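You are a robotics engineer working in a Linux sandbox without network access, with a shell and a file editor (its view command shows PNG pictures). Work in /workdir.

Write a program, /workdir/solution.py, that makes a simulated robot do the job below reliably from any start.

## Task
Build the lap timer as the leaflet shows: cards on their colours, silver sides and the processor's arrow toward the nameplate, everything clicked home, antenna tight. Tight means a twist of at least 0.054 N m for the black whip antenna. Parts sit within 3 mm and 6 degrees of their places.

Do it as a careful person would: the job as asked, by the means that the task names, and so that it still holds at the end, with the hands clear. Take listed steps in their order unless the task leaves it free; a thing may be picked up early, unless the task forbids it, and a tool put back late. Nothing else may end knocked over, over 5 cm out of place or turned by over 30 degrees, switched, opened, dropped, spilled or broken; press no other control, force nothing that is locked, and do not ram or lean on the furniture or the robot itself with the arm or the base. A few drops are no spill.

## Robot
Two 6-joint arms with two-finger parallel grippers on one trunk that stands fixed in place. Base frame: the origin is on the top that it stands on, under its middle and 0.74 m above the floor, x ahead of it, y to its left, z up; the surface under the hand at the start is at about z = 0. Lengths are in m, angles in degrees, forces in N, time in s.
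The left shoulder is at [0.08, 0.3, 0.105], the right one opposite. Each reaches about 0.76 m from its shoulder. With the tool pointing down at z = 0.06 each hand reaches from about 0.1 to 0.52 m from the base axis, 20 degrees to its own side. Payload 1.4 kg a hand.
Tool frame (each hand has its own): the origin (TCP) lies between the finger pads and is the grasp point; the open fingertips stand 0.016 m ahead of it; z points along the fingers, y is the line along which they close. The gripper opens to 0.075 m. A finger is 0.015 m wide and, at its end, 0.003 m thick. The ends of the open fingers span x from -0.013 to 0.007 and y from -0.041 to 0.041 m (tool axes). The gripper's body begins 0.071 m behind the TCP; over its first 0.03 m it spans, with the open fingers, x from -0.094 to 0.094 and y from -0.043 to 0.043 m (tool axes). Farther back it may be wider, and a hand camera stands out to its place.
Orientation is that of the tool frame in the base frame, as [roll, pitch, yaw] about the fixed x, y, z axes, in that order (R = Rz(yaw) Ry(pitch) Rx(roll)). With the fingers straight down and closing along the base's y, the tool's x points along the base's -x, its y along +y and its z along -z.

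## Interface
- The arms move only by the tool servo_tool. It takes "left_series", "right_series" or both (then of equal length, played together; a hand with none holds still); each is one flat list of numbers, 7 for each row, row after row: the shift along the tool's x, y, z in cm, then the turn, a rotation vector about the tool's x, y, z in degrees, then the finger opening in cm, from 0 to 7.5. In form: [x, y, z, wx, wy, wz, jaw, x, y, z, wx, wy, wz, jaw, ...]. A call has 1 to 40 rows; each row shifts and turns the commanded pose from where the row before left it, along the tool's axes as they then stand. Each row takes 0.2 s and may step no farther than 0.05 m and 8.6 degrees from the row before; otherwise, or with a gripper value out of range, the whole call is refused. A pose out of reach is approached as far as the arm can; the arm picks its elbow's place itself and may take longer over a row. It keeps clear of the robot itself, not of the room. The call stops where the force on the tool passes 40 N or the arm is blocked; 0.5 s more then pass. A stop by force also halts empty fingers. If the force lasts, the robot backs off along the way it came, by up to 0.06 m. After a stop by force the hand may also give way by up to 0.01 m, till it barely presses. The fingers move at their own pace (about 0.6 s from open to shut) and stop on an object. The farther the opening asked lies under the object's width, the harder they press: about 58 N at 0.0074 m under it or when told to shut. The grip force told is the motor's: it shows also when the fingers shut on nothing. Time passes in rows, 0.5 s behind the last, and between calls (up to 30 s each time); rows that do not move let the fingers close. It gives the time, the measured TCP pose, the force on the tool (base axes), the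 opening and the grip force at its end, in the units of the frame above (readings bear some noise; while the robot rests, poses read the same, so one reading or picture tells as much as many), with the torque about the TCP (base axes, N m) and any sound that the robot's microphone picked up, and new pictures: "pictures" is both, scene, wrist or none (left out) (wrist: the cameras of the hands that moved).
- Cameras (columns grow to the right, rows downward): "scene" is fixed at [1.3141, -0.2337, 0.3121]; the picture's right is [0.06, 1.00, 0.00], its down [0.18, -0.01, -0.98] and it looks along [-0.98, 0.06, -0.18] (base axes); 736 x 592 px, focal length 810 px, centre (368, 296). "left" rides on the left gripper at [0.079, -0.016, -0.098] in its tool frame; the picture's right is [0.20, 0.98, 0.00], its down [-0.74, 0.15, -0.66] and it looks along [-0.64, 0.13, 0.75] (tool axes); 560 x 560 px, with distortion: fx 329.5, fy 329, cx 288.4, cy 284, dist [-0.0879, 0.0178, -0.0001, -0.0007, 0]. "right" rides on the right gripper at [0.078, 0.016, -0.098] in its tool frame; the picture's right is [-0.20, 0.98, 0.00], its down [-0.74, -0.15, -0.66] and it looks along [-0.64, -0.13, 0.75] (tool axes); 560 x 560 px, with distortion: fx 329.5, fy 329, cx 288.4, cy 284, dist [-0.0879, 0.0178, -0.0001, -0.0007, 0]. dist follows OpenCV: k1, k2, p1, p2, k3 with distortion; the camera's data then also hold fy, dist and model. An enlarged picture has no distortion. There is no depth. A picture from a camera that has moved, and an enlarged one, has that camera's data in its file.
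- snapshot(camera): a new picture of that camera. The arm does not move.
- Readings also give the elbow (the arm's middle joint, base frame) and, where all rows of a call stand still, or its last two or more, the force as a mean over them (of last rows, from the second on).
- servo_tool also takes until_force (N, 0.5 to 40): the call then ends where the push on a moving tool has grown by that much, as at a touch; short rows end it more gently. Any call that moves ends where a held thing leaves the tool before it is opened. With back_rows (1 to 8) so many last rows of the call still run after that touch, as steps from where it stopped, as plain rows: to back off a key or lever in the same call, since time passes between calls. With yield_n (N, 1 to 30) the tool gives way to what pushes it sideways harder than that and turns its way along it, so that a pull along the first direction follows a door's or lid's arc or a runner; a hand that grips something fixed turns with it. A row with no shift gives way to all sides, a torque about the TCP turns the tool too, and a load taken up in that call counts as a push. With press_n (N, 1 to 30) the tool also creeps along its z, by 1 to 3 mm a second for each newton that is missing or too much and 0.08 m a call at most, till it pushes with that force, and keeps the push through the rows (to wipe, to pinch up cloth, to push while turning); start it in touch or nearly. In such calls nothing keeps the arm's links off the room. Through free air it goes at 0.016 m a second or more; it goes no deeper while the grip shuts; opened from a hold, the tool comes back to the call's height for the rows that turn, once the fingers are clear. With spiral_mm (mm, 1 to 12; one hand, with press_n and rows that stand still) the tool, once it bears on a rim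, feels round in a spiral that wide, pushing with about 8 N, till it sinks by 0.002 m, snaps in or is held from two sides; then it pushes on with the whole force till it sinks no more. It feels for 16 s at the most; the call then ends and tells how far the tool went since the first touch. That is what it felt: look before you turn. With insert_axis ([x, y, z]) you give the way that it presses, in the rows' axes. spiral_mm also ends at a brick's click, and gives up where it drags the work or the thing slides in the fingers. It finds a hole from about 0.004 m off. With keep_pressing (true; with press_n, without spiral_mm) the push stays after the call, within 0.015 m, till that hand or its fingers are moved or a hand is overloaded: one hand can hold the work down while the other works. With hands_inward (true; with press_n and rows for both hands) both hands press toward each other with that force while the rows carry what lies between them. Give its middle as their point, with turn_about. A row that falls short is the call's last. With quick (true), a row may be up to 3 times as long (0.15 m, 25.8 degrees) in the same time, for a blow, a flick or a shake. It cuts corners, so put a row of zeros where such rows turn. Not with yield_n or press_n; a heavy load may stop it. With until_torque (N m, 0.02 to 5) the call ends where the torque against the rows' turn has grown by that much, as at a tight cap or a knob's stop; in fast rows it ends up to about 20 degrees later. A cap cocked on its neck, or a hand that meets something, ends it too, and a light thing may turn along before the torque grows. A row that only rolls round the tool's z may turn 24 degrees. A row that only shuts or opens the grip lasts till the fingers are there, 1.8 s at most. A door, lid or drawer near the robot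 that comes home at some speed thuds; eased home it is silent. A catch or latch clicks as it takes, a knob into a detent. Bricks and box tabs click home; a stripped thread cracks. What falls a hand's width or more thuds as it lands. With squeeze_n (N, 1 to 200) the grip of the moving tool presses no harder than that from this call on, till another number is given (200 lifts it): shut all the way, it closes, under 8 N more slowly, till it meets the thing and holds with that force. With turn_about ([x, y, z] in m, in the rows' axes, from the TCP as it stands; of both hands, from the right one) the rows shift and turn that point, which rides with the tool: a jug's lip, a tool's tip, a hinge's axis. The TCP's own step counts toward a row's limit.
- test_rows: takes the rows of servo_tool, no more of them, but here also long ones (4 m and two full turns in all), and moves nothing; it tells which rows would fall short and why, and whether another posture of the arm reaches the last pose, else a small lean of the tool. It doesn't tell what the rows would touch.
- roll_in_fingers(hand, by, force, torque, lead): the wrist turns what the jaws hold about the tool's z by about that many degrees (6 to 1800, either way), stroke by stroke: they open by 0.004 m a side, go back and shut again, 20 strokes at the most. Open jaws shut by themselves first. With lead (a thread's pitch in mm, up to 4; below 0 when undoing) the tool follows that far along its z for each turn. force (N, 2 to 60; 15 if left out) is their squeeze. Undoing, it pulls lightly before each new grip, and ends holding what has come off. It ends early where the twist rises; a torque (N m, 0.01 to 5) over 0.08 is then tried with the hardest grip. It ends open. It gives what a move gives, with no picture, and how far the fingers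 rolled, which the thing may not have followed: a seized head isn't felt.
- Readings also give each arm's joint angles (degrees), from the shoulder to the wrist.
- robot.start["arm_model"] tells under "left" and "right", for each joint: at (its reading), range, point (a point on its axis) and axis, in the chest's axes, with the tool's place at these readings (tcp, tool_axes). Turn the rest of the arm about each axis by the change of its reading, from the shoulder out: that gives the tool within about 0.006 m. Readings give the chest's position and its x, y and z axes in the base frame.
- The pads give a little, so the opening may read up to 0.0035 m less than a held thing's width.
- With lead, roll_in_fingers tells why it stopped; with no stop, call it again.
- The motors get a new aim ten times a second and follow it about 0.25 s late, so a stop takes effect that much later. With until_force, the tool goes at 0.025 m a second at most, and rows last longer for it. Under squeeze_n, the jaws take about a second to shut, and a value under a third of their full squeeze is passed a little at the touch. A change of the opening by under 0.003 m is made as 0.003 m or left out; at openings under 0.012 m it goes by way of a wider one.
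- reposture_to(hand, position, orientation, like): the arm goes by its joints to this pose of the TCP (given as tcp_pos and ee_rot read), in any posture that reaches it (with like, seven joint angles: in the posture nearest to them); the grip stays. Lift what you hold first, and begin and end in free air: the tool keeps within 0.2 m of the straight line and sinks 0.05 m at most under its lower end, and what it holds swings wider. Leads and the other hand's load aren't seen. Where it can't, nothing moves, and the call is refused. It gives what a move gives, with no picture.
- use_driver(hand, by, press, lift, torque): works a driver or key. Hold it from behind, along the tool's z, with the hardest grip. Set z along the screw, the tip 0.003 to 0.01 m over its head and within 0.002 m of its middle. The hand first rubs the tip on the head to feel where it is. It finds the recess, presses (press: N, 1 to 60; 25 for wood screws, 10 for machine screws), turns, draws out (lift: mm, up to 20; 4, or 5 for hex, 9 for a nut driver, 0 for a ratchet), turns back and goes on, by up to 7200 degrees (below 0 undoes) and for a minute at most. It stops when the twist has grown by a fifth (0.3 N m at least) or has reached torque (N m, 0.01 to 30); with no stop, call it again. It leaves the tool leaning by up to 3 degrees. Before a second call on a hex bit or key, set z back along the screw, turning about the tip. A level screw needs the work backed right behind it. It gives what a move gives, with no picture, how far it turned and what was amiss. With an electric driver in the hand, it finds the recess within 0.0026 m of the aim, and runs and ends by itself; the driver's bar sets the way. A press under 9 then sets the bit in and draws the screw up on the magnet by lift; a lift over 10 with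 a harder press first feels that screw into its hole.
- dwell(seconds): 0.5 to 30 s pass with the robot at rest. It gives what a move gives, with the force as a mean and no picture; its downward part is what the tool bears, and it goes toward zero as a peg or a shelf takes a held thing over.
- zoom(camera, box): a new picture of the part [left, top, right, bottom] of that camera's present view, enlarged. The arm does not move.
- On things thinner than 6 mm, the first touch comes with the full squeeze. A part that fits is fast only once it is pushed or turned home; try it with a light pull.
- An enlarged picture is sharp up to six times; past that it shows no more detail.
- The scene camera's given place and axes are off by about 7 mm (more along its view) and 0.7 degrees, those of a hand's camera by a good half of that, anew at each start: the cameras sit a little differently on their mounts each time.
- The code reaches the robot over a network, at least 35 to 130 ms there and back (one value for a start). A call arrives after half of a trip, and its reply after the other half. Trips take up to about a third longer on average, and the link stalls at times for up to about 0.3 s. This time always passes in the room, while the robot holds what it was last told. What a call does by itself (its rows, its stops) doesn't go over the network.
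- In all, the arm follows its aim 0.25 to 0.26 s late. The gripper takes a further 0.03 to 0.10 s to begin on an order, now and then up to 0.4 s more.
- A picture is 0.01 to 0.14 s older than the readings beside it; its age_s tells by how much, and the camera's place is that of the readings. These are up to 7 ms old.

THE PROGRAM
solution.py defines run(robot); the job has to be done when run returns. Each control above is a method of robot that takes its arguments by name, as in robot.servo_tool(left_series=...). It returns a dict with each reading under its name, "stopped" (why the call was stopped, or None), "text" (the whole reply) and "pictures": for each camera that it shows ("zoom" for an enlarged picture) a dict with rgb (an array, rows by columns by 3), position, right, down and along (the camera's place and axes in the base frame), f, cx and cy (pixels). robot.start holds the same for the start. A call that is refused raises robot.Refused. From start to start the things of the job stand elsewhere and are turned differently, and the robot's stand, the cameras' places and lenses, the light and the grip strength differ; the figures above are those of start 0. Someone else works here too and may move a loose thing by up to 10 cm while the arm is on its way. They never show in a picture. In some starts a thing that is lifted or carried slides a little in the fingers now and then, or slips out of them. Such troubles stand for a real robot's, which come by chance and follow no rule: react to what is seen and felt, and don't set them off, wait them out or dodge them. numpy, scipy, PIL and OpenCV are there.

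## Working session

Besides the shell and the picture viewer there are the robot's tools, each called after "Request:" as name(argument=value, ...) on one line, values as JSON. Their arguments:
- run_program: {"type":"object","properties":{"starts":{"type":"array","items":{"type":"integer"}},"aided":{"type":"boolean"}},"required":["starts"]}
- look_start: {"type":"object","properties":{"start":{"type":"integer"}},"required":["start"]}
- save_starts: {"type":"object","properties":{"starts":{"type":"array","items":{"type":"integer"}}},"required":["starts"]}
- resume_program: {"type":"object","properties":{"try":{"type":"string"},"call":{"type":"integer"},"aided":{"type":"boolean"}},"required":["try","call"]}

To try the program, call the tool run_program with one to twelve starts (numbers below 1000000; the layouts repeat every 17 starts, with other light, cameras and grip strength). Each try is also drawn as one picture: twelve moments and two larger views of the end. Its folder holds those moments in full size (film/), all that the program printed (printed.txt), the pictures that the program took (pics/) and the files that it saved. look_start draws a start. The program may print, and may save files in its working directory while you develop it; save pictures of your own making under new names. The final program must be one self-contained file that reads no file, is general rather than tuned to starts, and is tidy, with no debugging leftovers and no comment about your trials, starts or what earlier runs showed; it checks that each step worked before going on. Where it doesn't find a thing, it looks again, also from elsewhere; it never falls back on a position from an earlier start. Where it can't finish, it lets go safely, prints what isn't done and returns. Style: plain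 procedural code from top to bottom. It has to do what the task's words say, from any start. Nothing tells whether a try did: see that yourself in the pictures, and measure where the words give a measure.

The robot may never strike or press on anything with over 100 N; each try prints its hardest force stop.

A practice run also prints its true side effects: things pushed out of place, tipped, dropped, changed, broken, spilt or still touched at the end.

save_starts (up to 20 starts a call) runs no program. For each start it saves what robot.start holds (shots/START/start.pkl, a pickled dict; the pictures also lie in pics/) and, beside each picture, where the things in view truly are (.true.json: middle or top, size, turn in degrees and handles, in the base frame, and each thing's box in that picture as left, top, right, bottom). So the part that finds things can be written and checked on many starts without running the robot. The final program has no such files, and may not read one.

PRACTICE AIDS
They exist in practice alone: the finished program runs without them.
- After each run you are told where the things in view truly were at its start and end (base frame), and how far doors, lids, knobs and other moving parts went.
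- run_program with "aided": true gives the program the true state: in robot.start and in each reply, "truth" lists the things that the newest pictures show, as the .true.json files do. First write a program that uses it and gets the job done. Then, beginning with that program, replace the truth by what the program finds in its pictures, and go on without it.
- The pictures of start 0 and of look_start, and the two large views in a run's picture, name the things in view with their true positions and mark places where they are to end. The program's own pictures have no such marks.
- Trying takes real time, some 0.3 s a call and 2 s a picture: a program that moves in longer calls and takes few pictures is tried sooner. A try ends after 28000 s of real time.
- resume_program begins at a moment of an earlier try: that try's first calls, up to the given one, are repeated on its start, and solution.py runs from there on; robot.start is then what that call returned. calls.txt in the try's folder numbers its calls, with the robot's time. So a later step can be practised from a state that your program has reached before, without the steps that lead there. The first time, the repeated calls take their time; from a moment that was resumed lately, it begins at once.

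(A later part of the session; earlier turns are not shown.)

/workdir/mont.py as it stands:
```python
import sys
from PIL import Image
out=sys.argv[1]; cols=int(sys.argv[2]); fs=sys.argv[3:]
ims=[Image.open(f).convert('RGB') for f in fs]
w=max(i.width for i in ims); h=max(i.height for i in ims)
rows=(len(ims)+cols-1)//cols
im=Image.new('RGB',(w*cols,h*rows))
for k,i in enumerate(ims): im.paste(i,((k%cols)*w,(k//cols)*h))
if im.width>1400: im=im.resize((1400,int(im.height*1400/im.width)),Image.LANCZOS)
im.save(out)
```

```bash
cd /workdir/runs/024_start0; grep -c settled log.txt; grep settled log.txt | head -8; awk '/^>bring_base/{f=1} f' log.txt | grep -v settled | cut -c1-200 | head -125
```

```text
390
  settled [ 0.2 -0.8  0.1 -0.1  0.   0.1]
  settled [ 0.3 -0.6  0.2 -0.1 -0.   0. ]
  settled [ 0.2 -0.5  0.2 -0.  -0.   0. ]
  settled [ 0.2 -0.5  0.2 -0.  -0.   0. ]
  settled [ 0.2 -0.5  0.2 -0.  -0.   0. ]
  settled [ 0.1 -0.5  0.2 -0.  -0.   0. ]
  settled [ 0.1 -0.5  0.2 -0.  -0.   0. ]
  settled [ 0.7 -1.  -0.4  0.  -0.1  0.2]
>bring_base  @48
  >plan_slide  
    slide 15 (491,-108,0 h90 s0) (351,-308,0 h45 s0)
    cpu 3.3
  >slide_base  
    >grip base 
      >travel (472,-132,85 h-90 s178) 
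        #49 t47 22r [-222.5  197.3  237.4  -31.1   20.7 -110.6] j26  -> (471,-133,92 h-91 s176) g26.0 F[-5.8 -3.4 -3.1] Mz-0.02 sl8  
        #50 t48 1r [-1.8  0.8  2.5 -0.2  0.2 -0.4] j26  -> (470,-131,90 h-91 s176) g26.0 F[-2.8 -2.2 -1. ] Mz-0.02 sl8  
      #51 look base d5 dr1.00 q 0.93 OK [ 3.4  6.7 -3.8 -0.1 -0.4  0.2] | err [ 3.   1.4 -0.1] yaw -0.7 tilt 0.0/0
      #52 t50 3r [-1.   7.6 27.5 -1.2  0.3 -0.3] j26  -> (464,-129,58 h-90 s177) g26.0 F[3.4 1.7 0.3] Mz0.03 sl14  
      #53 look base d1 dr0.31 q 0.78 0.78 OK [ 0.5  0.1  0.5  0.1  0.1 -0. ] | err [ 3.   1.6 -0.1] yaw -0.8 tilt 0.0/0
      >close_in base 
        #54 t51 3r [-0.3  0.  17.1  0.1 -0.3  0.3] j26  -> (465,-127,45 h-90 s177) g26.0 F[1.6 0.7 0.7] Mz0.02 sl17  
        #55 look base d1 dr0.21 q 0.75 0.75 OK [-0.   0.1 -0.6  0.   0.  -0. ] | err [ 3.   1.6 -0.1] yaw -0.8 tilt 0.0/0
        #56 t52 1r [ 0.8  1.5  4.  -0.3 -0.1  0.5] j26  -> (463,-129,39 h-91 s177) g26.0 F[-5.5 -3.6 -1.7] Mz0.04 sl18  
        #57 look base d1 dr0.19 q 0.77 0.77 OK [-2.5 -0.4  0.   0.1  0.  -0.2] | err [ 3.2  0.5 -0.1] yaw -0.9 tilt 0.0/0
        #58 t54 1r [ 1.  -1.1 -2.   0.2  0.2  0.1] j26  -> (463,-129,40 h-91 s177) g26.0 F[ 4.8  2.4 -0.1] Mz-0.04 sl18  
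        #59 look base d1 dr0.16 q 0.74 0.74 OK [-0.1  0.   0.5 -0.  -0.1 -0. ] | err [ 3.1  0.4 -0.1] yaw -0.9 tilt 0.0/0
        #60 t55 1r [ 1.3 -0.8 -0.8  0.1  0.2  0.1] j26  -> (463,-130,39 h-91 s177) g26.0 F[7.1 4.8 1.2] Mz0.01 sl18  
        #61 look base d1 dr0.16 q 0.76 0.76 OK [ 0.2 -0.8  0.3 -0.1  0.   0. ] | err [ 3.5  0.5 -0.1] yaw -0.9 tilt 0.0/0
        #62 t56 1r [ 0.7 -1.4 -2.1  0.1  0.1 -0.1] j26  -> (464,-130,41 h-91 s177) g26.0 F[-6.8 -2.  -2.3] Mz0.01 sl18  
        #63 look base d1 dr0.16 q 0.76 0.78 OK [-0.4  0.6 -0.6  0.2  0.1  0. ] | err [ 3.2  0.4 -0.1] yaw -0.9 tilt 0.0/0
        #64 t58 1r [0 0 0 0 0 0] j0  -> (464,-130,41 h-91 s177) g9.4 F[-0.3  0.2 -1.2] Mz0.05 sl18  
    #65 t59 3r [19.9 -2.9 -1.1  0.1  0.  -0.1] j0  -> (466,-136,42 h-90 s175) g9.4 F[2.4 5.2 1.4] Mz-0.03 sl20  
    #66 t60 5r [33.4 -1.6 -2.   0.2  2.   0.8] j0  -> (467,-160,41 h-90 s175) g9.4 F[-6.4  0.6 -1.9] Mz0.16 sl21  
    #67 t62 5r [29.3 19.9 -3.   0.3  2.1  0.9] j0  -> (457,-187,41 h-91 s175) g9.6 F[-2.1  0.8 -6.1] Mz-0.01 sl26  
    #68 t64 5r [22.8 29.1 -3.3 -1.7  1.2 -0.4] j0  -> (429,-217,40 h-91 s178) g9.5 F[-2.9  0.5 -7. ] Mz-0.04 sl27  
    #69 t65 2r [12.   1.6 -1.4 -0.1 -1.5 -0.5] j0  -> (422,-232,41 h-91 s178) g9.5 F[ 7.4  4.8 -3.3] Mz0.08 sl26  
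    #70 t66 5r [-8.6  1.1 -0.1  1.3 -1.1 15.1] j0  -> (414,-229,41 h-105 s178) g9.4 F[-3.3  0.3 -5.1] Mz0.23 sl26  
    #71 t68 3r [ 11.  -11.6  -0.7   1.5  -1.3   0.9] j0  -> (418,-241,41 h-106 s177) g9.4 F[ 1.5  2.3 -4.1] Mz0.11 sl27  
    #72 t69 4r [25.8  9.7 -2.   1.  -0.3 -0.5] j0  -> (408,-263,41 h-107 s175) g9.4 F[ 9.1  3.2 -3.7] Mz-0.08 sl31  
    #73 t71 5r [-2.9 11.1 -0.2 -0.8  1.2 14. ] j0  -> (393,-259,40 h-120 s178) g9.4 F[-2.3 -0.4 -4.8] Mz0.28 sl29  
    #74 t72 3r [22.1  4.3 -2.2  0.5 -0.8  0.6] j0  -> (383,-273,41 h-121 s177) g9.4 F[ 5.   3.  -6.2] Mz0.08 sl31  
    #75 t74 5r [-0.8  7.9 -0.6 -0.4  0.2 14.5] j0  -> (372,-271,41 h-135 s178) g9.4 F[-1.   1.5 -7.1] Mz0.15 sl30  
    #76 t75 3r [22.3 -1.4 -1.6  0.4 -0.9  0.6] j0  -> (358,-287,41 h-137 s177) g9.4 F[ 4.   1.3 -8. ] Mz0.06 sl32  
    #77 t76 4r [29.  -0.4 -2.1  0.1 -0.1 -0.9] j0  -> (335,-308,41 h-136 s177) g9.4 F[ 3.2 -0.3 -8.1] Mz-0.02 sl33  
    #78 t77 3r [12.5 12.7 -0.7  0.3 -0.4 -0.3] j0  -> (316,-309,41 h-136 s177) g9.4 F[ 2.8  0.8 -8.9] Mz0.03 sl33  
    #79 t78 1r [-1.4  0.2  0.   0.2 -0.4 -0.2] j0  -> (315,-308,41 h-136 s177) g9.4 F[ 1.3  0.8 -7.6] Mz0.03 sl33  
    #80 t79 2r [ 3.6  7.7 11.4 -3.   1.4  0.2] j0  -> (314,-308,40 h-136 s177) g9.4 F[-5.5  0.4 -0.6] Mz0.02 sl33  
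    >let_go  
      #81 t80 1r [0. 0. 0. 0. 0. 0.] j23  -> (315,-308,41 h-136 s177) g23.4 F[-1.1  0.  -1.4] Mz0.02 sl33  
      #82 t81 3r [ -0.9   0.1 -18.    0.    0.    0. ] j23  -> (317,-308,59 h-136 s177) g23.4 F[ 0.7  0.  -1.5] Mz0.03 sl29  
      #83 t82 2r [ -1.2   0.2 -24.    0.    0.    0. ] j23  -> (316,-308,82 h-136 s177) g23.4 F[-3.3 -0.5 -2.9] Mz0.01 sl23  
    #84 look base d15 dr1.00 q 0.92 OK [ 1.2 -0.1 -1.4 -0.3  0.2 -0.5] | err [ 2.3 -1.9 -0.1] yaw -0.2 tilt 0.0/0
>move_part ('red card', True) @84
  >plan_move red card 
    grasp [-0.  0. 40.] lean 0 z[  0.   0. -10.] w8 -> base (-70,19,24 h0 s0)
  >grip red card 
    >travel (234,-102,92 h177 s180) 
      #85 t86 15r [  1.4 212.1 -26.9  -2.7  -3.9  48.1] j24  -> (229,-103,117 h176 s172) g23.4 F[-0.8 -1.5 -1. ] Mz0.05 sl22  
      #86 t87 2r [ 1.1 -1.  24.5  4.   4.6  0.4] j24  -> (230,-103,94 h176 s177) g23.4 F[-0.9 -0.5  1.2] Mz-0.04 sl22  
      #87 t88 1r [ 0.1  1.6  1.2 -0.   0.2 -0.1] j24  -> (229,-101,93 h176 s177) g23.4 F[-2.2 -3.5 -2.9] Mz0.07 sl22  
    #88 look card stand d5 dr1.00 q 0.82 OK [-0.2 -0.2  0.5  0.1  0.3  1.1] | err [-0.   6.4 -0.7] yaw -0.5 tilt 0.0/0
    #89 look red card d2 dr0.15 q 0.93 OK [-0.   0.2  0.1  0.3  0.2  0. ] | err [0.1 7.5 0. ] yaw -0.5 tilt 0.4/0
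    #90 t90 2r [-1.3 -2.  22.6 -0.5  0.6 -1. ] j24  -> (231,-100,72 h177 s177) g23.4 F[-0.7  0.9  0.6] Mz-0.06 sl27  
    #91 look red card d1 dr0.25 q 0.92 OK [ 0.9 -0.9  0.3 -0.  -0.1 -0.2] | err [0.3 7.2 0.1] yaw -0.6 tilt 0.3/0
    >close_in red card 
      #92 t91 3r [-0.1 -3.8 23.2  0.1  0.1  0.1] j24  -> (230,-103,49 h177 s177) g23.4 F[1.  1.3 1.7] Mz-0.02 sl32  
      #93 look red card d1 dr0.25 q 0.84 OK [-0.   0.   0.  -0.1 -0.1  0.1] | err [0.3 7.3 0.1] yaw -0.6 tilt 0.3/0
      #94 t92 1r [0 0 0 0 0 0] j0  -> (230,-103,48 h177 s177) g7.0 F[-1.1 -0.6  0.6] Mz-0.04 sl32  
  >lift red card 
    #95 t94 5r [  0.1   0.9 -16.    0.    0.    0. ] j0  -> (230,-104,60 h177 s177) g7.0 F[ 0.5  0.2 -0.9] Mz0.00 sl29  
    #96 t95 2r [  0.2   0.7 -15.    0.    0.    0. ] j0  -> (231,-103,75 h177 s177) g7.0 F[-0.5 -0.6 -1.4] Mz-0.04 sl25  
    #97 look red card d2 dr0.28 q 0.85 OK [ 0.1  0.3 -0.2  0.3  0.2 -0.3] | inbase est [ 62.2 225.5  52.3] true [ 58.7 217.1  52. ] yaw -47.5/-47.0 tilt 0.6/0
  >plan_move red card 
    grasp [-0.4 -0.1 39.3] lean 0 z[ -0.  -0. -10.] w8 -> base (-70,19,24 h0 s0)
  >put red card 
    >travel (286,-343,121 h-135 s180) 
      #98 t97 4r [ -2.9   6.2 -54.   -9.1  -9.2  -0.6] j0  -> (232,-103,132 h176 s165) g7.0 F[ 1.4  2.4 -0.6] Mz-0.02 sl25  
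      #99 t102 23r [  28.6 -226.1   -4.5    6.2    8.9  -47.7] j0  -> (282,-339,120 h-136 s177) g7.0 F[-3.5  1.6 -1.3] Mz-0.05 sl15  
      #100 t103 1r [ 0.6 -1.9 -0.7  0.   0.4 -0.1] j0  -> (282,-341,120 h-136 s177) g7.0 F[-1.6  0.3 -1.3] Mz0.00 sl15  
    #101 look base d5 dr1.00 q 0.85 OK [-0.4 -1.8 -0.7 -0.2  0.  -0.5] | err [ 2.5 -2.3 -0.1] yaw -0.5 tilt 0.0/0
    #102 look red card d2 dr0.15 q 0.80 OK [-0.4  0.   0.6 -0.1  0.1  0. ] | inbase est [-71.3  19.6 100.3] true [-71.4  19.1  99. ] yaw 0.4/1.0 tilt 0.4/0
    #103 t104 3r [-0.2 -0.4 22.9  0.4 -0.1  0.4] j0  -> (284,-341,99 h-136 s177) g7.0 F[ 1.  -0.8  0.6] Mz0.03 sl20  
    #104 look base d1 dr0.24 q 0.70 0.70 OK [1.1 0.5 0.5 0.  0.  0.2] | err [ 2.7 -1.9 -0.1] yaw -0.4 tilt 0.0/0
    #105 look red card d2 dr0.15 q 0.75 0.75 OK [-0.  -0.  -0.5  0.   0.5  0.1] | inbase est [-70.9  18.1  78.6] true [-71.4  17.7  79. ] yaw 0.2/1.0 tilt 0.6/0
    #106 t106 3r [ 0.4  1.  21.8  0.1 -0.6  0.2] j0  -> (284,-342,78 h-136 s177) g7.0 F[4.7 0.3 2. ] Mz-0.04 sl25  
    #107 look base d1 dr0.25 q 0.66 0.66 OK [-0.5 -0.9  0.9 -0.1 -0.1 -0.2] | err [ 2.7 -2.2 -0.1] yaw -0.5 tilt 0.0/0
    #108 look red card d2 dr0.15 q 0.68 0.68 OK [-0.1  0.   0.3 -0.  -0.1  0.1] | inbase est [-70.8  18.4  56.6] true [-71.4  17.7  56. ] yaw -0.0/0.0 tilt 0.3/1
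    #109 t108 1r [-0.4  0.6  5.8 -0.2 -0.2 -0. ] j0  -> (284,-340,72 h-136 s177) g7.0 F[-0.9  0.6  1.1] Mz-0.03 sl27  
    #110 look base d1 dr0.18 q 0.66 0.66 OK [ 0.3  0.7 -0.9  0.1 -0.   0. ] | err [ 2.7 -1.9 -0.1] yaw -0.5 tilt 0.0/0
    #111 look red card d2 dr0.15 q 0.68 0.68 OK [-0.6  0.   0.4 -0.1  0.5 -0.1] | inbase est [-70.1  18.6  52.1] true [-70.   17.7  51. ] yaw -0.1/0.0 tilt 0.4/1
    #112 t109 1r [ 0.   0.3  1.2 -0.3 -0.3 -0.1] j0  -> (284,-340,70 h-136 s177) g7.0 F[ 2.1 -0.1  0.5] Mz0.06 sl27  
    #113 look base d1 dr0.16 q 0.65 0.65 OK [ 0.1  0.5  0.2 -0.   0.   0.2] | err [ 2.5 -1.7 -0.1] yaw -0.4 tilt 0.0/0
    #114 look red card d2 dr0.15 q 0.68 0.68 OK [-0.4 -0.   0.3 -0.1  0.3 -0. ] | inbase est [-70.5  18.7  50.6] true [-70.   17.7  50. ] yaw -0.1/0.0 tilt 0.7/1
    #115 t110 1r [-0.3  0.1 -0.2 -0.3 -0.6 -0. ] j0  -> (284,-340,70 h-136 s176) g7.0 F[ 0.4 -0.3  0.4] Mz0.00 sl27  
    #116 look base d1 dr0.17 q 0.65 0.65 OK [-0.5 -0.9  0.  -0.  -0.  -0.2] | err [ 2.6 -2.2 -0.1] yaw -0.5 tilt 0.0/0
    #117 look red card d2 dr0.15 q 0.65 0.65 OK [-0.6  0.   0.4 -0.1  0.5  0. ] | inbase est [-70.   19.7  50.6] true [-68.6  19.1  49. ] yaw -0.0/0.0 tilt 0.6/1
    #118 t112 1r [ 0.2 -0.6 -0.2  0.1 -0.6 -0. ] j0  -> (284,-340,69 h-136 s176) g7.0 F[-1.4  1.9 -1.5] Mz-0.01 sl27  
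    #119 look base d1 dr0.17 q 0.67 0.67 OK [-0.   0.  -0.1  0.1 -0.  -0. ] | err [ 2.6 -2.2 -0.1] yaw -0.5 tilt 0.0/0
    #120 look red card d2 dr0.15 q 0.65 0.65 OK [ 0.1  0.  -0.   0.  -0.1 -0.1] | inbase est [-70.3  19.6  49.4] true [-69.3  18.4  48. ] yaw 0.1/0.0 tilt 0.3/2
    #121 t113 1r [-0.4 -0.5 -1.4  0.3 -0.   0.1] j0  -> (284,-340,69 h-136 s176) g7.0 F[ 0.4  1.  -0.3] Mz-0.01 sl27  
    #122 look base d1 dr0.15 q 0.67 0.67 OK [-0.1  0.   0.   0.   0.   0. ] | err [ 2.6 -2.2 -0.1] yaw -0.5 tilt 0.0/0
    #123 look red card d2 dr0.15 q 0.63 0.63 OK [-0.3  0.   0.2 -0.1  0.3  0. ] | inbase est [-70.7  19.7  49.8] true [-69.3  18.4  48. ] yaw 0.1/0.0 tilt 0.4/2
    #124 t115 3r [-0.1 -0.7  6.   0.2 -0.3  0.1] j0  -> (286,-341,68 h-136 s175) g7.0 F[1.1 0.3 5.6] Mz0.03 sl28  
    #125 t116 2r [-1.2 -1.1 -4.9  0.4 -0.6 -0.1] j0  -> (287,-340,69 h-136 s175) g7.0 F[ 0.  -0.1 -0.3] Mz0.03 sl28  
>press_home ('red card',) @125
  #126 t119 10r [0 0 0 0 0 0] j0 {'press_n': 4, 'insert_axis': [0.042, 0.007, 0.999]} -> (287,-340,68 h-136 s175) g7.0 F[ 2.3 -0.2  6.5] Mz-0.09 sl29  
  #127 t121 10r [0 0 0 0 0 0] j0 {'press_n': 10, 'insert_axis': [0.042, 0.007, 0.999]} -> (286,-340,68 h-137 s175) g7.0 F[ 2.   0.6 12. ] Mz-0.10 sl29  
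  #128 t124 10r [0 0 0 0 0 0] j0 {'press_n': 16, 'insert_axis': [0.042, 0.007, 0.999]} -> (286,-340,67 h-137 s174) g7.0 F[ 0.   1.5 17.3] Mz-0.14 sl30  
  #129 t127 10r [0 0 0 0 0 0] j0 {'press_n': 22, 'insert_axis': [0.042, 0.007, 0.999]} -> (286,-340,66 h-137 s174) g7.0 F[-0.7  1.2 22.9] Mz-0.22 sl30  
  #130 t129 10r [0 0 0 0 0 0] j0 {'press_n': 28, 'insert_axis': [0.042, 0.007, 0.999]} -> (284,-340,63 h-138 s175) g7.0 F[-1.6  1.7 27.5] Mz-0.25 sl31  
  #131 t131 8r [0 0 0 0 0 0] j0 {'press_n': 1, 'insert_axis': [0.042, 0.007, 0.999]} -> (286,-340,67 h-138 s174) g7.0 F[-4.6  2.3  7.5] Mz-0.25 sl30  
  >lift red card 
    #132 t133 5r [ -1.6  -0.5 -15.9   0.    0.    0. ] j0  -> (287,-341,74 h-136 s175) g7.0 F[-2.7  0.1 -1. ] Mz0.00 sl28  
    #133 t134 2r [ -1.4  -0.3 -14.9   0.    0.    0. ] j0  -> (287,-341,87 h-136 s175) g7.0 F[ 0.   0.5 -1.6] Mz-0.03 sl24  
    #134 look red card d2 dr0.41 q 0.35 0.51 OK [-0.8  1.  -1.7 -0.1  0.1 -0.1] | inbase est [-69.4  16.9  67.8] true [-67.9  15.6  65. ] yaw 1.8/0.0 tilt 0.5/3
PRINT red card: the red card has not clicked
>back_off  
  #135 t136 4r [ -1.7  -0.3 -19.9   0.    0.    0. ] j0  -> (288,-342,106 h-136 s175) g7.0 F[-0.5  0.9 -1.8] Mz-0.03 sl20  
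>move_part ('red card', True) @135
  >plan_move red card 
    grasp [ 1.  -0.6 37.3] lean 3 z[  0.4  -0.2 -10. ] w8 -> base (-70,19,24 h0 s0)
  >put red card 
    >travel (287,-343,119 h-137 s177) 
      #136 t137 1r [  0.1   2.6 -12.1   0.4  -0.4   1.8] j0  -> (285,-341,117 h-138 s174) g7.0 F[-1.7  0.8 -1.4] Mz0.02 sl17  
      #137 t137 1r [-0.2  0.3 -0.9  0.5  0.2 -0.1] j0  -> (285,-340,118 h-138 s174) g7.0 F[ 1.8 -0.9  0.1] Mz0.01 sl17  
    #138 look base d5 dr0.58 q 0.84 OK [ 1.2  0.2  0.  -0.1 -0.1  0.3] | err [ 2.9 -1.6 -0.1] yaw -0.2 tilt 0.0/0
    #139 look red card d2 dr0.15 q 0.54 0.54 OK [-0.5 -0.   0.3 -0.1  0.3 -0. ] | inbase est [-70.9  19.6 100.1] true [-68.6  17.7  97. ] yaw -0.2/-2.0 tilt 0.3/3
    #140 t139 3r [ 1.3 -0.1 22.6  0.3 -0.1 -0.2] j0  -> (286,-339,100 h-138 s174) g7.0 F[0.  0.1 1.3] Mz0.02 sl22  
    #141 look base d1 dr0.24 q 0.67 0.67 OK [-0.2  0.   0.4 -0.   0.2 -0.1] | err [ 2.9 -1.6 -0.1] yaw -0.3 tilt 0.0/0
    #142 look red card d2 dr0.15 q 0.49 0.49 OK [ 0.1 -0.1 -0.1 -0.2 -0.  -0.1] | inbase est [-69.5  18.5  80.6] true [-67.9  17.   79. ] yaw -0.2/-2.0 tilt 0.8/4
    #143 t141 3r [ 2.7  0.9 23.6 -0.7  0.4 -0.2] j0  -> (286,-340,75 h-138 s174) g7.0 F[-0.5  0.5 -0.2] Mz-0.06 sl27  
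    #144 look base d1 dr0.26 q 0.67 0.67 OK [-0.5 -0.2 -0.4  0.1  0.  -0.1] | err [ 2.8 -1.7 -0.1] yaw -0.3 tilt 0.0/0
```

View /workdir/runs/024_start0/film.png

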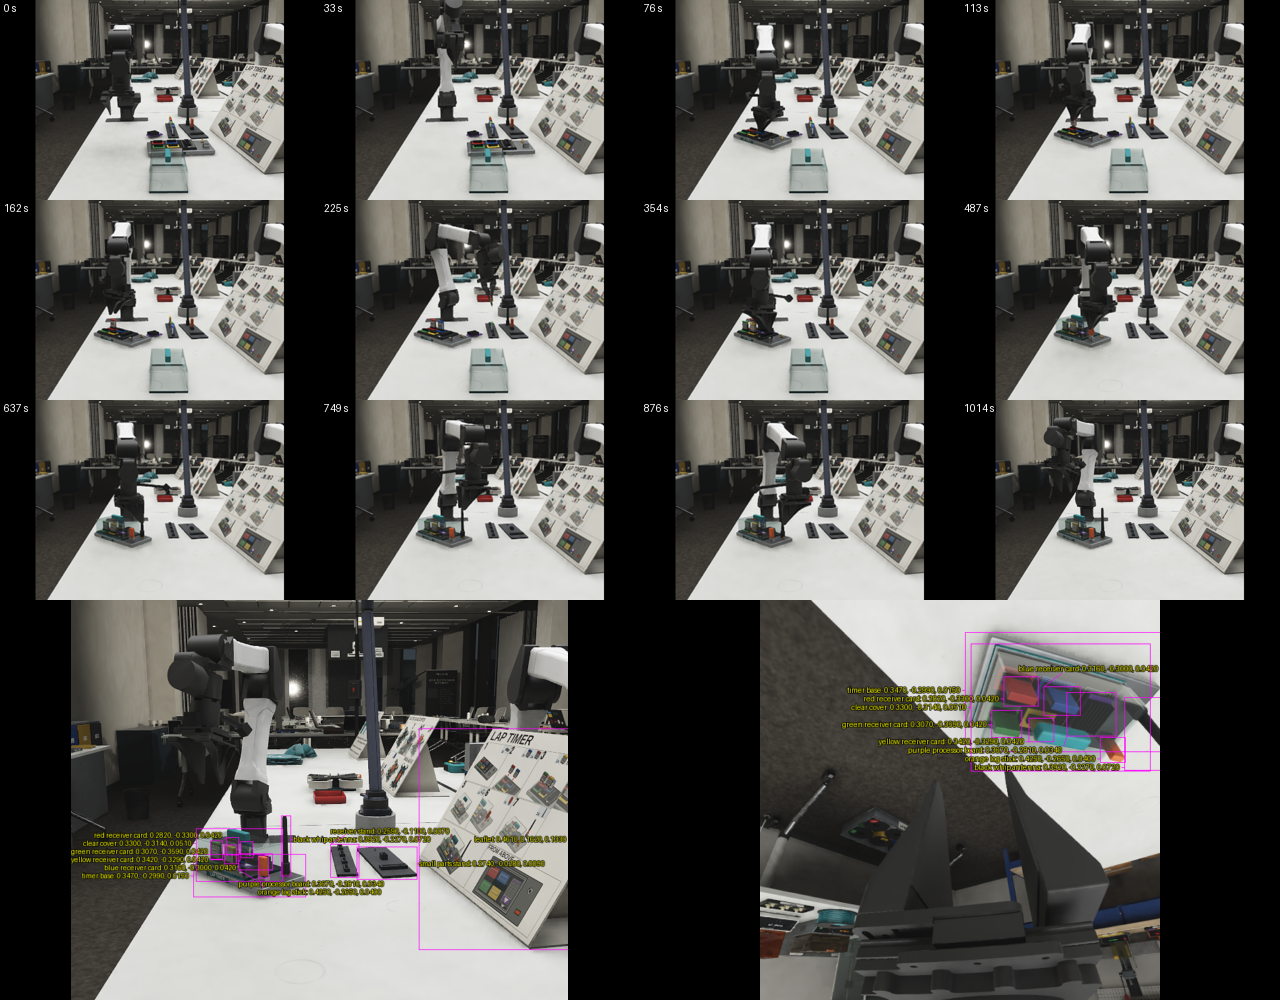

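```bash
cd /workdir/runs/024_start0; cat > /workdir/lg.sh <<'E'
#!/bin/bash
# lg.sh run from to [pattern-to-drop]
awk -v a=$2 -v b=$3 '{ if (match($0,/#[0-9]+/)) n=substr($0,RSTART+1,RLENGTH-1)+0; if (n>=a && n<=b) print }' /workdir/runs/$1/log.txt | grep -v settled | grep -vE "${4:-zzzz}" | sed -E 's/^ +//; s/ +/ /g; s/\[ /[/g; s/-0\.( |\])/0\1/g; s/\.( |\])/\1/g; s/, .insert_axis.: [^}]*//' | cut -c1-190
E
chmod +x /workdir/lg.sh; /workdir/lg.sh 024_start0 150 373 "look base|^ *>(travel|grip|lift|let_go|close_in|plan)|card stand" | awk '/press_n/||/look/||/>/||/PRINT/' | cut -c1-170 | awk 'NR<=100'
```

```text
#151 look red card d2 dr0.15 q 0.62 0.62 OK [0.8 -0.2 -0.7 -0.2 -0.5 -0.1] | inbase est [-70 19.5 48.1] true [-69.3 18.4 48 ] yaw -0.3/-1.0 tilt 0.5/2
#152 t145 1r [-0.3 -0.4 -2.7 0.3 0.4 -0.3] j0 -> (284,-340,69 h-138 s176) g7.0 F[-1.4 0.3 -1.7] Mz0.00 sl27 
#154 look red card d2 dr0.15 q 0.71 0.71 OK [0.5 -0.2 -0.3 -0.1 -0.4 -0.2] | inbase est [-69.5 19.4 48.9] true [-69.3 18.4 49 ] yaw -0.5/-1.0 tilt 0.6/1
#155 t147 1r [0.2 -0.4 -1.9 0 0.6 -0.5] j0 -> (284,-340,72 h-137 s176) g7.0 F[-0.8 -0.1 -0.8] Mz-0.02 sl27 
#157 look red card d2 dr0.15 q 0.71 0.71 OK [0 -0.1 0 -0.1 0 0 ] | inbase est [-69.5 18.5 51.6] true [-70 17.7 51 ] yaw -0.1/-1.0 tilt 0.5/1
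#158 t148 1r [0.4 0.4 0.8 -0.2 0.5 -0.1] j0 -> (284,-340,73 h-137 s177) g7.0 F[-1.3 -0.4 -0.9] Mz-0.05 sl26 
#160 look red card d2 dr0.15 q 0.70 0.70 OK [0 0 0 -0.1 0 -0.1] | inbase est [-69.2 18.9 52.1] true [-69.3 18.4 52 ] yaw 0.1/-1.0 tilt 0.2/1
#161 t150 3r [1.2 0.1 8.3 -0.2 0.1 0.1] j0 -> (284,-340,68 h-137 s177) g7.0 F[1 -0.4 2.3] Mz-0.03 sl27 
#162 t151 1r [-0.4 -0.4 -3.3 0.1 0.2 0 ] j0 -> (284,-340,68 h-137 s177) g7.0 F[-0.6 0.5 -1 ] Mz-0.02 sl27 
>press_home ('red card',) @162
#163 t153 10r [0 0 0 0 0 0] j0 {'press_n': 4} -> (284,-340,66 h-137 s177) g7.0 F[-0.3 0.2 7.5] Mz0.04 sl28 
#164 t156 10r [0 0 0 0 0 0] j0 {'press_n': 10} -> (284,-340,62 h-137 s177) g7.0 F[0.2 -0.2 10.9] Mz0.04 sl29 snap 
#165 t158 8r [0 0 0 0 0 0] j0 {'press_n': 1} -> (284,-341,62 h-137 s177) g7.0 F[-2.3 0.6 6.4] Mz-0.05 sl29 
#166 t160 1r [0 0 0 0 0 0] j21 -> (284,-340,63 h-137 s177) g21.0 F[0.7 -0.4 0.7] Mz-0.04 sl28 
#167 t161 3r [-0.8 0 -18 0 0 0 ] j21 -> (284,-340,72 h-137 s178) g21.0 F[-1 -0.5 -1.6] Mz-0.05 sl26 
#168 t162 2r [-1 0 -24 0 0 0] j21 -> (285,-340,95 h-137 s178) g21.0 F[-1.6 0.3 -1.6] Mz0.02 sl20 
#170 look red card d2 dr0.15 q 0.82 OK [0 0.4 -0.3 0.3 0.4 -1.1] | inbase est [-69.9 19.2 42.4] true [-70 19.1 42 ] yaw -1.0/-1.0 tilt 0.5/0
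PRINT The red card is home.
>move_part ('blue card', True) @170
grasp [0 0 40] lean 0 z[0 0 -10] w8 -> base (-24,19,24 h0 s0)
#171 t164 2r [-1.1 -0.3 -21.6 4.3 -4.2 -0.2] j24 -> (285,-341,118 h-137 s172) g24.0 F[4.2 1 1.9] Mz0.03 sl20 
#172 t167 14r [-113.8 190.7 40.4 -3.2 5.1 46.7] j24 -> (329,-108,94 h177 s177) g24.0 F[-5.5 -4 -2.3] Mz0.08 sl19 
#173 t168 1r [-1.3 1.9 1.7 0.1 0.5 0 ] j24 -> (331,-106,92 h177 s177) g24.0 F[-2.6 -2 -1.4] Mz0.02 sl19 
#175 look blue card d2 dr0.15 q 0.87 OK [0.1 0.2 -0.3 0.4 0.2 0 ] | err [0.5 6.2 -0.1] yaw -0.3 tilt 0.5/0
#176 t170 2r [-1 -1.4 21.9 -0.5 0.5 -0.2] j24 -> (333,-105,72 h177 s177) g24.0 F[1.4 0.9 1.6] Mz-0.02 sl23 
#177 look blue card d1 dr0.24 q 0.83 OK [0.9 -0.8 0.1 0.1 -0.1 -0.1] | err [0.7 5.9 -0.1] yaw -0.5 tilt 0.6/0
#178 t171 3r [0.1 -3.6 23.1 -0.1 0.1 0.1] j24 -> (333,-106,49 h177 s177) g24.0 F[-0.2 0 0.9] Mz0.02 sl28 
#179 look blue card d1 dr0.24 q 0.80 0.80 OK [0.1 -0.5 -0.3 -0.2 0 -0.1] | err [0.7 5.8 -0.1] yaw -0.5 tilt 0.4/0
#180 t172 1r [0 -1.4 1.3 0 0 0.2] j24 -> (333,-109,47 h177 s177) g24.0 F[-6.4 -1.5 -1 ] Mz0.02 sl28 
#181 look blue card d1 dr0.17 q 0.79 0.79 OK [-0.1 -0.4 0.2 -0.1 0.1 0 ] | err [0.7 5.6 -0.1] yaw -0.5 tilt 0.4/0
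#182 t174 1r [0.6 0.9 -1.2 -0.1 -0.1 -0.1] j24 -> (333,-108,47 h177 s177) g24.0 F[-0.6 -1.7 -0.1] Mz0.03 sl28 
#183 look blue card d1 dr0.15 q 0.79 0.79 OK [-0.3 0.6 0 0.1 0 0.1] | err [0.6 5.9 -0.1] yaw -0.4 tilt 0.4/0
#184 t174 1r [0.3 1 -1.4 -0.1 -0.1 -0.2] j24 -> (332,-107,47 h177 s177) g24.0 F[-2 -1.7 -1.3] Mz0.08 sl28 
#185 look blue card d1 dr0.16 q 0.79 0.79 OK [-0.4 0.9 0.3 0 -0.1 0.1] | err [0.3 6.4 0 ] yaw -0.3 tilt 0.4/0
#186 t176 1r [-0.2 0.7 -1.7 0 -0.3 -0.2] j24 -> (331,-106,47 h177 s177) g24.0 F[3 1.8 -1 ] Mz0.03 sl28 
#187 look blue card d1 dr0.16 q 0.78 0.78 OK [0.1 -0.1 0.1 -0.1 0 0 ] | err [0.3 6.3 0 ] yaw -0.3 tilt 0.3/0
#188 t177 1r [0 0 0 0 0 0] j0 -> (331,-106,48 h177 s177) g7.0 F[1 0.5 -0.8] Mz-0.01 sl28 
#189 t179 4r [-0.1 0.8 -16 0 0 0 ] j0 -> (331,-106,62 h177 s177) g7.0 F[-4.7 -2.9 -2.9] Mz0.03 sl25 
#190 t180 2r [0 0.8 -15 0 0 0 ] j0 -> (331,-106,77 h177 s177) g7.0 F[-1 -0.7 -1.8] Mz-0.02 sl22 
#191 look blue card d2 dr0.28 q 0.64 0.64 OK [0.2 0.5 0 0.1 0.2 -0.2] | inbase est [130 152.8 54.1] true [128.7 145.7 54 ] yaw -47.1/-47.0 tilt 0.6/0
grasp [-0.9 -0.3 39 ] lean 0 z[0 0 -10] w8 -> base (-24,19,24 h0 s0)
>put blue card 
#192 t181 2r [-1.9 2.9 -32.6 -3.3 -5 -0.2] j0 -> (333,-105,111 h177 s172) g7.0 F[3.3 2.5 1.3] Mz0.03 sl22 
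#193 t185 19r [72.6 -176.1 -52.4 3.9 -0.7 -47.5] j0 -> (314,-309,146 h-136 s172) g7.0 F[1.4 0.8 1.4] Mz-0.03 sl15 
#194 t186 2r [2.1 -0.1 25.8 -3.7 4.7 0.1] j0 -> (315,-310,123 h-136 s177) g7.0 F[-5.5 1.1 -2.7] Mz-0.05 sl15 
#195 t187 1r [-0.9 -0.4 2.1 -0.3 0.4 0.3] j0 -> (315,-310,118 h-136 s178) g7.0 F[-2.1 0.3 -0.1] Mz-0.02 sl15 
#197 look blue card d2 dr0.15 q 0.52 0.52 OK [0.2 0 -0.2 0.3 -0.1 0 ] | inbase est [-24.7 18.2 98.6] true [-25.5 18.4 98 ] yaw 0.2/0.0 tilt 0.8/0
#198 t189 3r [0.4 0.9 21.1 0.5 -0.5 0.1] j0 -> (316,-308,98 h-136 s177) g7.0 F[1.5 -0.1 0 ] Mz0.04 sl20 
#200 look blue card d2 dr0.15 q 0.71 0.71 OK [0 0 0.2 0 -0.1 -0.1] | inbase est [-24.4 17.7 77.9] true [-24.7 17.7 78 ] yaw -0.3/0.0 tilt 0.3/0
#201 t191 3r [0.5 1.4 21.1 0.1 0.3 -0.3] j0 -> (314,-307,78 h-136 s177) g7.0 F[1.9 -0.4 1.5] Mz0.06 sl25 
#203 look blue card d2 dr0.15 q 0.76 0.76 OK [0.2 0 -0.3 0.1 0 0 ] | inbase est [-24.4 19.3 58 ] true [-24 19.8 58 ] yaw -0.3/0.0 tilt 0.5/1
#204 t192 1r [-0.2 -0.3 7.2 -0.2 0.4 -0.3] j0 -> (315,-307,71 h-136 s178) g7.0 F[0.1 -0.5 0.7] Mz0.01 sl26 
#206 look blue card d2 dr0.15 q 0.78 0.78 OK [0.1 0 -0.2 0 0 0.1] | inbase est [-23.4 18.9 50.7] true [-23.3 19.1 51 ] yaw 0.1/0.0 tilt 0.1/1
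#207 t194 1r [0.6 0 -0.2 -0.1 0 0.1] j0 -> (315,-307,71 h-136 s178) g7.0 F[-0.4 -0.1 1.9] Mz0.01 sl26 
#209 look blue card d2 dr0.15 q 0.78 0.78 OK [-0.2 0 -0.3 0 0.5 0 ] | inbase est [-23.4 19 50.3] true [-23.3 19.1 51 ] yaw 0.1/0.0 tilt 0.5/1
#210 t196 3r [1 0 6.5 -0.1 -0.5 0.1] j0 -> (315,-308,67 h-136 s177) g7.0 F[1.3 1.6 2.9] Mz-0.02 sl28 
#211 t197 1r [0.3 -0.7 -2.5 0 0.1 0.1] j0 -> (315,-308,67 h-136 s177) g7.0 F[1 0.6 2.6] Mz-0.02 sl28 
>press_home ('blue card',) @211
#212 t199 10r [0 0 0 0 0 0] j0 {'press_n': 4} -> (315,-308,66 h-136 s177) g7.0 F[1.7 0.4 5.2] Mz-0.05 sl28 
#213 t202 10r [0 0 0 0 0 0] j0 {'press_n': 10} -> (315,-308,62 h-136 s177) g7.0 F[1.3 0.7 10.6] Mz0.05 sl29 snap 
#214 t204 8r [0 0 0 0 0 0] j0 {'press_n': 1} -> (315,-308,62 h-136 s177) g7.0 F[-1.4 -0.3 6.2] Mz0.01 sl29 
#215 t205 1r [0 0 0 0 0 0] j21 -> (315,-308,60 h-136 s177) g21.0 F[-0.5 -0.1 2.9] Mz0.01 sl30 
#216 t206 3r [-0.8 0.1 -18 0 0 0 ] j21 -> (314,-308,70 h-136 s177) g21.0 F[-2.2 -0.6 -2.5] Mz-0.02 sl27 
#217 t207 2r [-1.1 0.1 -24 0 0 0 ] j21 -> (314,-308,93 h-136 s178) g21.0 F[0 1 -1.5] Mz-0.01 sl21 
#219 look blue card d2 dr0.15 q 0.83 OK [0.2 0 -0.3 0 0 0.2] | inbase est [-23.9 19 42.4] true [-24 19.8 42 ] yaw 0.2/1.0 tilt 0.0/1
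PRINT The blue card is home.
>move_part ('yellow card', True) @219
grasp [0 0 40] lean 0 z[0 0 -10] w8 -> base (-24,-19,24 h0 s0)
#220 t209 2r [-1.5 -0.3 -24.4 3.9 -4.6 -0.2] j24 -> (315,-309,119 h-136 s172) g24.0 F[4.1 1.1 0.6] Mz-0.06 sl21 
#221 t213 16r [42.6 226.8 30.4 -3.1 6.2 47.6] j24 -> (181,-99,94 h177 s177) g24.0 F[2.2 1.5 2.5] Mz0.03 sl22 
#222 t214 1r [0.4 -1.3 1.3 0 0.1 0.1] j24 -> (181,-101,92 h177 s177) g24.0 F[2.2 2.5 1.5] Mz0.00 sl22 
#224 look yellow card d2 dr0.15 q 0.92 OK [0.1 0 0 0 0.2 0.6] | err [-0.1 7.2 0 ] yaw -0.6 tilt 0.2/0
#225 t215 2r [0.9 -1.1 21.5 -0.4 0.4 -0.9] j24 -> (180,-101,73 h178 s177) g24.0 F[0.6 0 0.2] Mz-0.03 sl27 
#226 look yellow card d1 dr0.25 q 0.92 OK [0.1 0.1 0.1 0 0.1 -0.1] | err [0 7.2 0 ] yaw -0.7 tilt 0.3/0
#227 t216 3r [0.5 -1.3 23.9 0.1 0.3 0.1] j24 -> (179,-101,49 h178 s177) g24.0 F[-2.7 -2.6 -0.9] Mz0.02 sl32 
#228 look yellow card d1 dr0.25 q 0.86 OK [-0.4 0.2 0.2 -0.2 0 0 ] | err [-0.1 7.3 0 ] yaw -0.7 tilt 0.3/0
#229 t218 1r [0 0.7 -0.6 0.1 0 0 ] j24 -> (179,-101,49 h178 s177) g24.0 F[-2.6 -2.9 -1.5] Mz-0.03 sl32 
#230 look yellow card d1 dr0.16 q 0.89 OK [-0.4 -0.3 0.1 0 0 0 ] | err [-0.3 7.2 0 ] yaw -0.7 tilt 0.3/0
#231 t218 1r [0 0.7 -0.7 0.1 0 0.1] j24 -> (179,-101,49 h178 s177) g24.0 F[-0.8 -0.4 0.1] Mz0.02 sl32 
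#232 look yellow card d1 dr0.15 q 0.87 OK [0.1 0.2 -0.1 0 0 0 ] | err [-0.3 7.3 0 ] yaw -0.7 tilt 0.3/0
#233 t220 1r [0 0.6 -0.7 0.1 0 0.1] j24 -> (179,-100,49 h178 s177) g24.0 F[2.2 0.8 -0.4] Mz0.03 sl32 
#234 look yellow card d1 dr0.16 q 0.86 OK [-0.4 0.2 0.1 -0.1 0 0.2] | err [-0.5 7.4 0 ] yaw -0.5 tilt 0.3/0
#235 t221 1r [0 0 0 0 0 0] j0 -> (179,-100,49 h178 s177) g7.0 F[-0.8 -1.3 -0.2] Mz-0.02 sl32 
#236 t222 5r [0.2 0.8 -16 0 0 0 ] j0 -> (178,-99,64 h178 s177) g7.0 F[1 0.9 -1.5] Mz0.02 sl28 
#237 t223 2r [0.3 0.7 -15 0 0 0 ] j0 -> (178,-99,78 h178 s177) g7.0 F[0.2 -1.1 -2.6] Mz0.05 sl25 
#238 look yellow card d2 dr0.27 q 0.88 OK [-0.2 0.7 -0.1 0.1 0.5 -0.2] | inbase est [26.4 264.4 53.4] true [25.5 256 54 ] yaw -46.2/-46.0 tilt 1.0/0
grasp [0 -0.2 39.9] lean 0 z[0 0 -10] w8 -> base (-24,-19,24 h0 s0)
>put yellow card 
#239 t225 4r [-2 6.1 -47.5 -10.3 -7.9 -0.6] j0 -> (179,-99,128 h177 s165) g7.0 F[0.4 1.1 -0.7] Mz-0.03 sl25 
#240 t231 25r [-64.8 -253.5 -22.5 9.1 2.4 -47.2] j0 -> (338,-333,147 h-136 s172) g7.0 F[-5 0.2 -4 ] Mz-0.03 sl15 
#241 t232 2r [0.6 -1.6 26.3 -3.9 4.1 0.1] j0 -> (342,-333,121 h-136 s176) g7.0 F[-0.2 -0.4 -0.1] Mz0.03 sl15 
#242 t233 1r [0.1 -0.2 0.1 0 0.2 0.1] j0 -> (342,-333,121 h-136 s176) g7.0 F[-0.9 -1.2 -1.2] Mz0.00 sl15 
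#244 look yellow card d2 dr0.15 q 0.85 OK [-0.2 0.1 0.3 0.1 0.1 -0.1] | inbase est [-24 -17.1 100.2] true [-23.3 -16.3 100 ] yaw -0.1/0.0 tilt 0.6/1
#245 t234 3r [1.3 -1.7 22.7 0.6 0.3 -0.1] j0 -> (344,-334,99 h-136 s176) g7.0 F[1.9 -1.1 1.9] Mz0.03 sl20 
#247 look yellow card d2 dr0.15 q 0.80 OK [0.5 0 -0.4 0.1 -0.4 -0.1] | inbase est [-23.2 -19.5 77.9] true [-22.6 -19.8 78 ] yaw -0.3/0.0 tilt 0.9/1
#248 t236 3r [1.7 0.7 21.1 -0.1 0.9 -0.3] j0 -> (343,-335,79 h-136 s177) g7.0 F[0.4 0.2 1.4] Mz0.04 sl24 
#250 look yellow card d2 dr0.15 q 0.83 OK [0.5 0 -0.3 0 -0.6 -0.1] | inbase est [-24.3 -19.6 57.4] true [-24 -19.8 58 ] yaw -0.2/0.0 tilt 0.8/1
#251 t238 1r [-0.2 0.7 6.7 0.1 0.8 -0.2] j0 -> (343,-334,72 h-136 s178) g7.0 F[3 -1 1.3] Mz0.01 sl26 
#253 look yellow card d2 dr0.15 q 0.77 0.77 OK [0.2 0 0.2 0.1 -0.5 0.1] | inbase est [-24.2 -19.4 50.6] true [-24.7 -19.1 51 ] yaw 0.3/1.0 tilt 0.6/1
#254 t239 1r [-0.4 0.4 -0.2 -0.2 0.5 0.3] j0 -> (342,-334,70 h-136 s179) g7.0 F[-2.1 -0.6 -1.2] Mz0.05 sl25 
```

```bash
cd /workdir/runs/024_start0; python3 /workdir/mont.py /workdir/pics/m.png 3 v0093* v0097* v0105* v0108* v0122* v0123*
```

```text
(no output)
```

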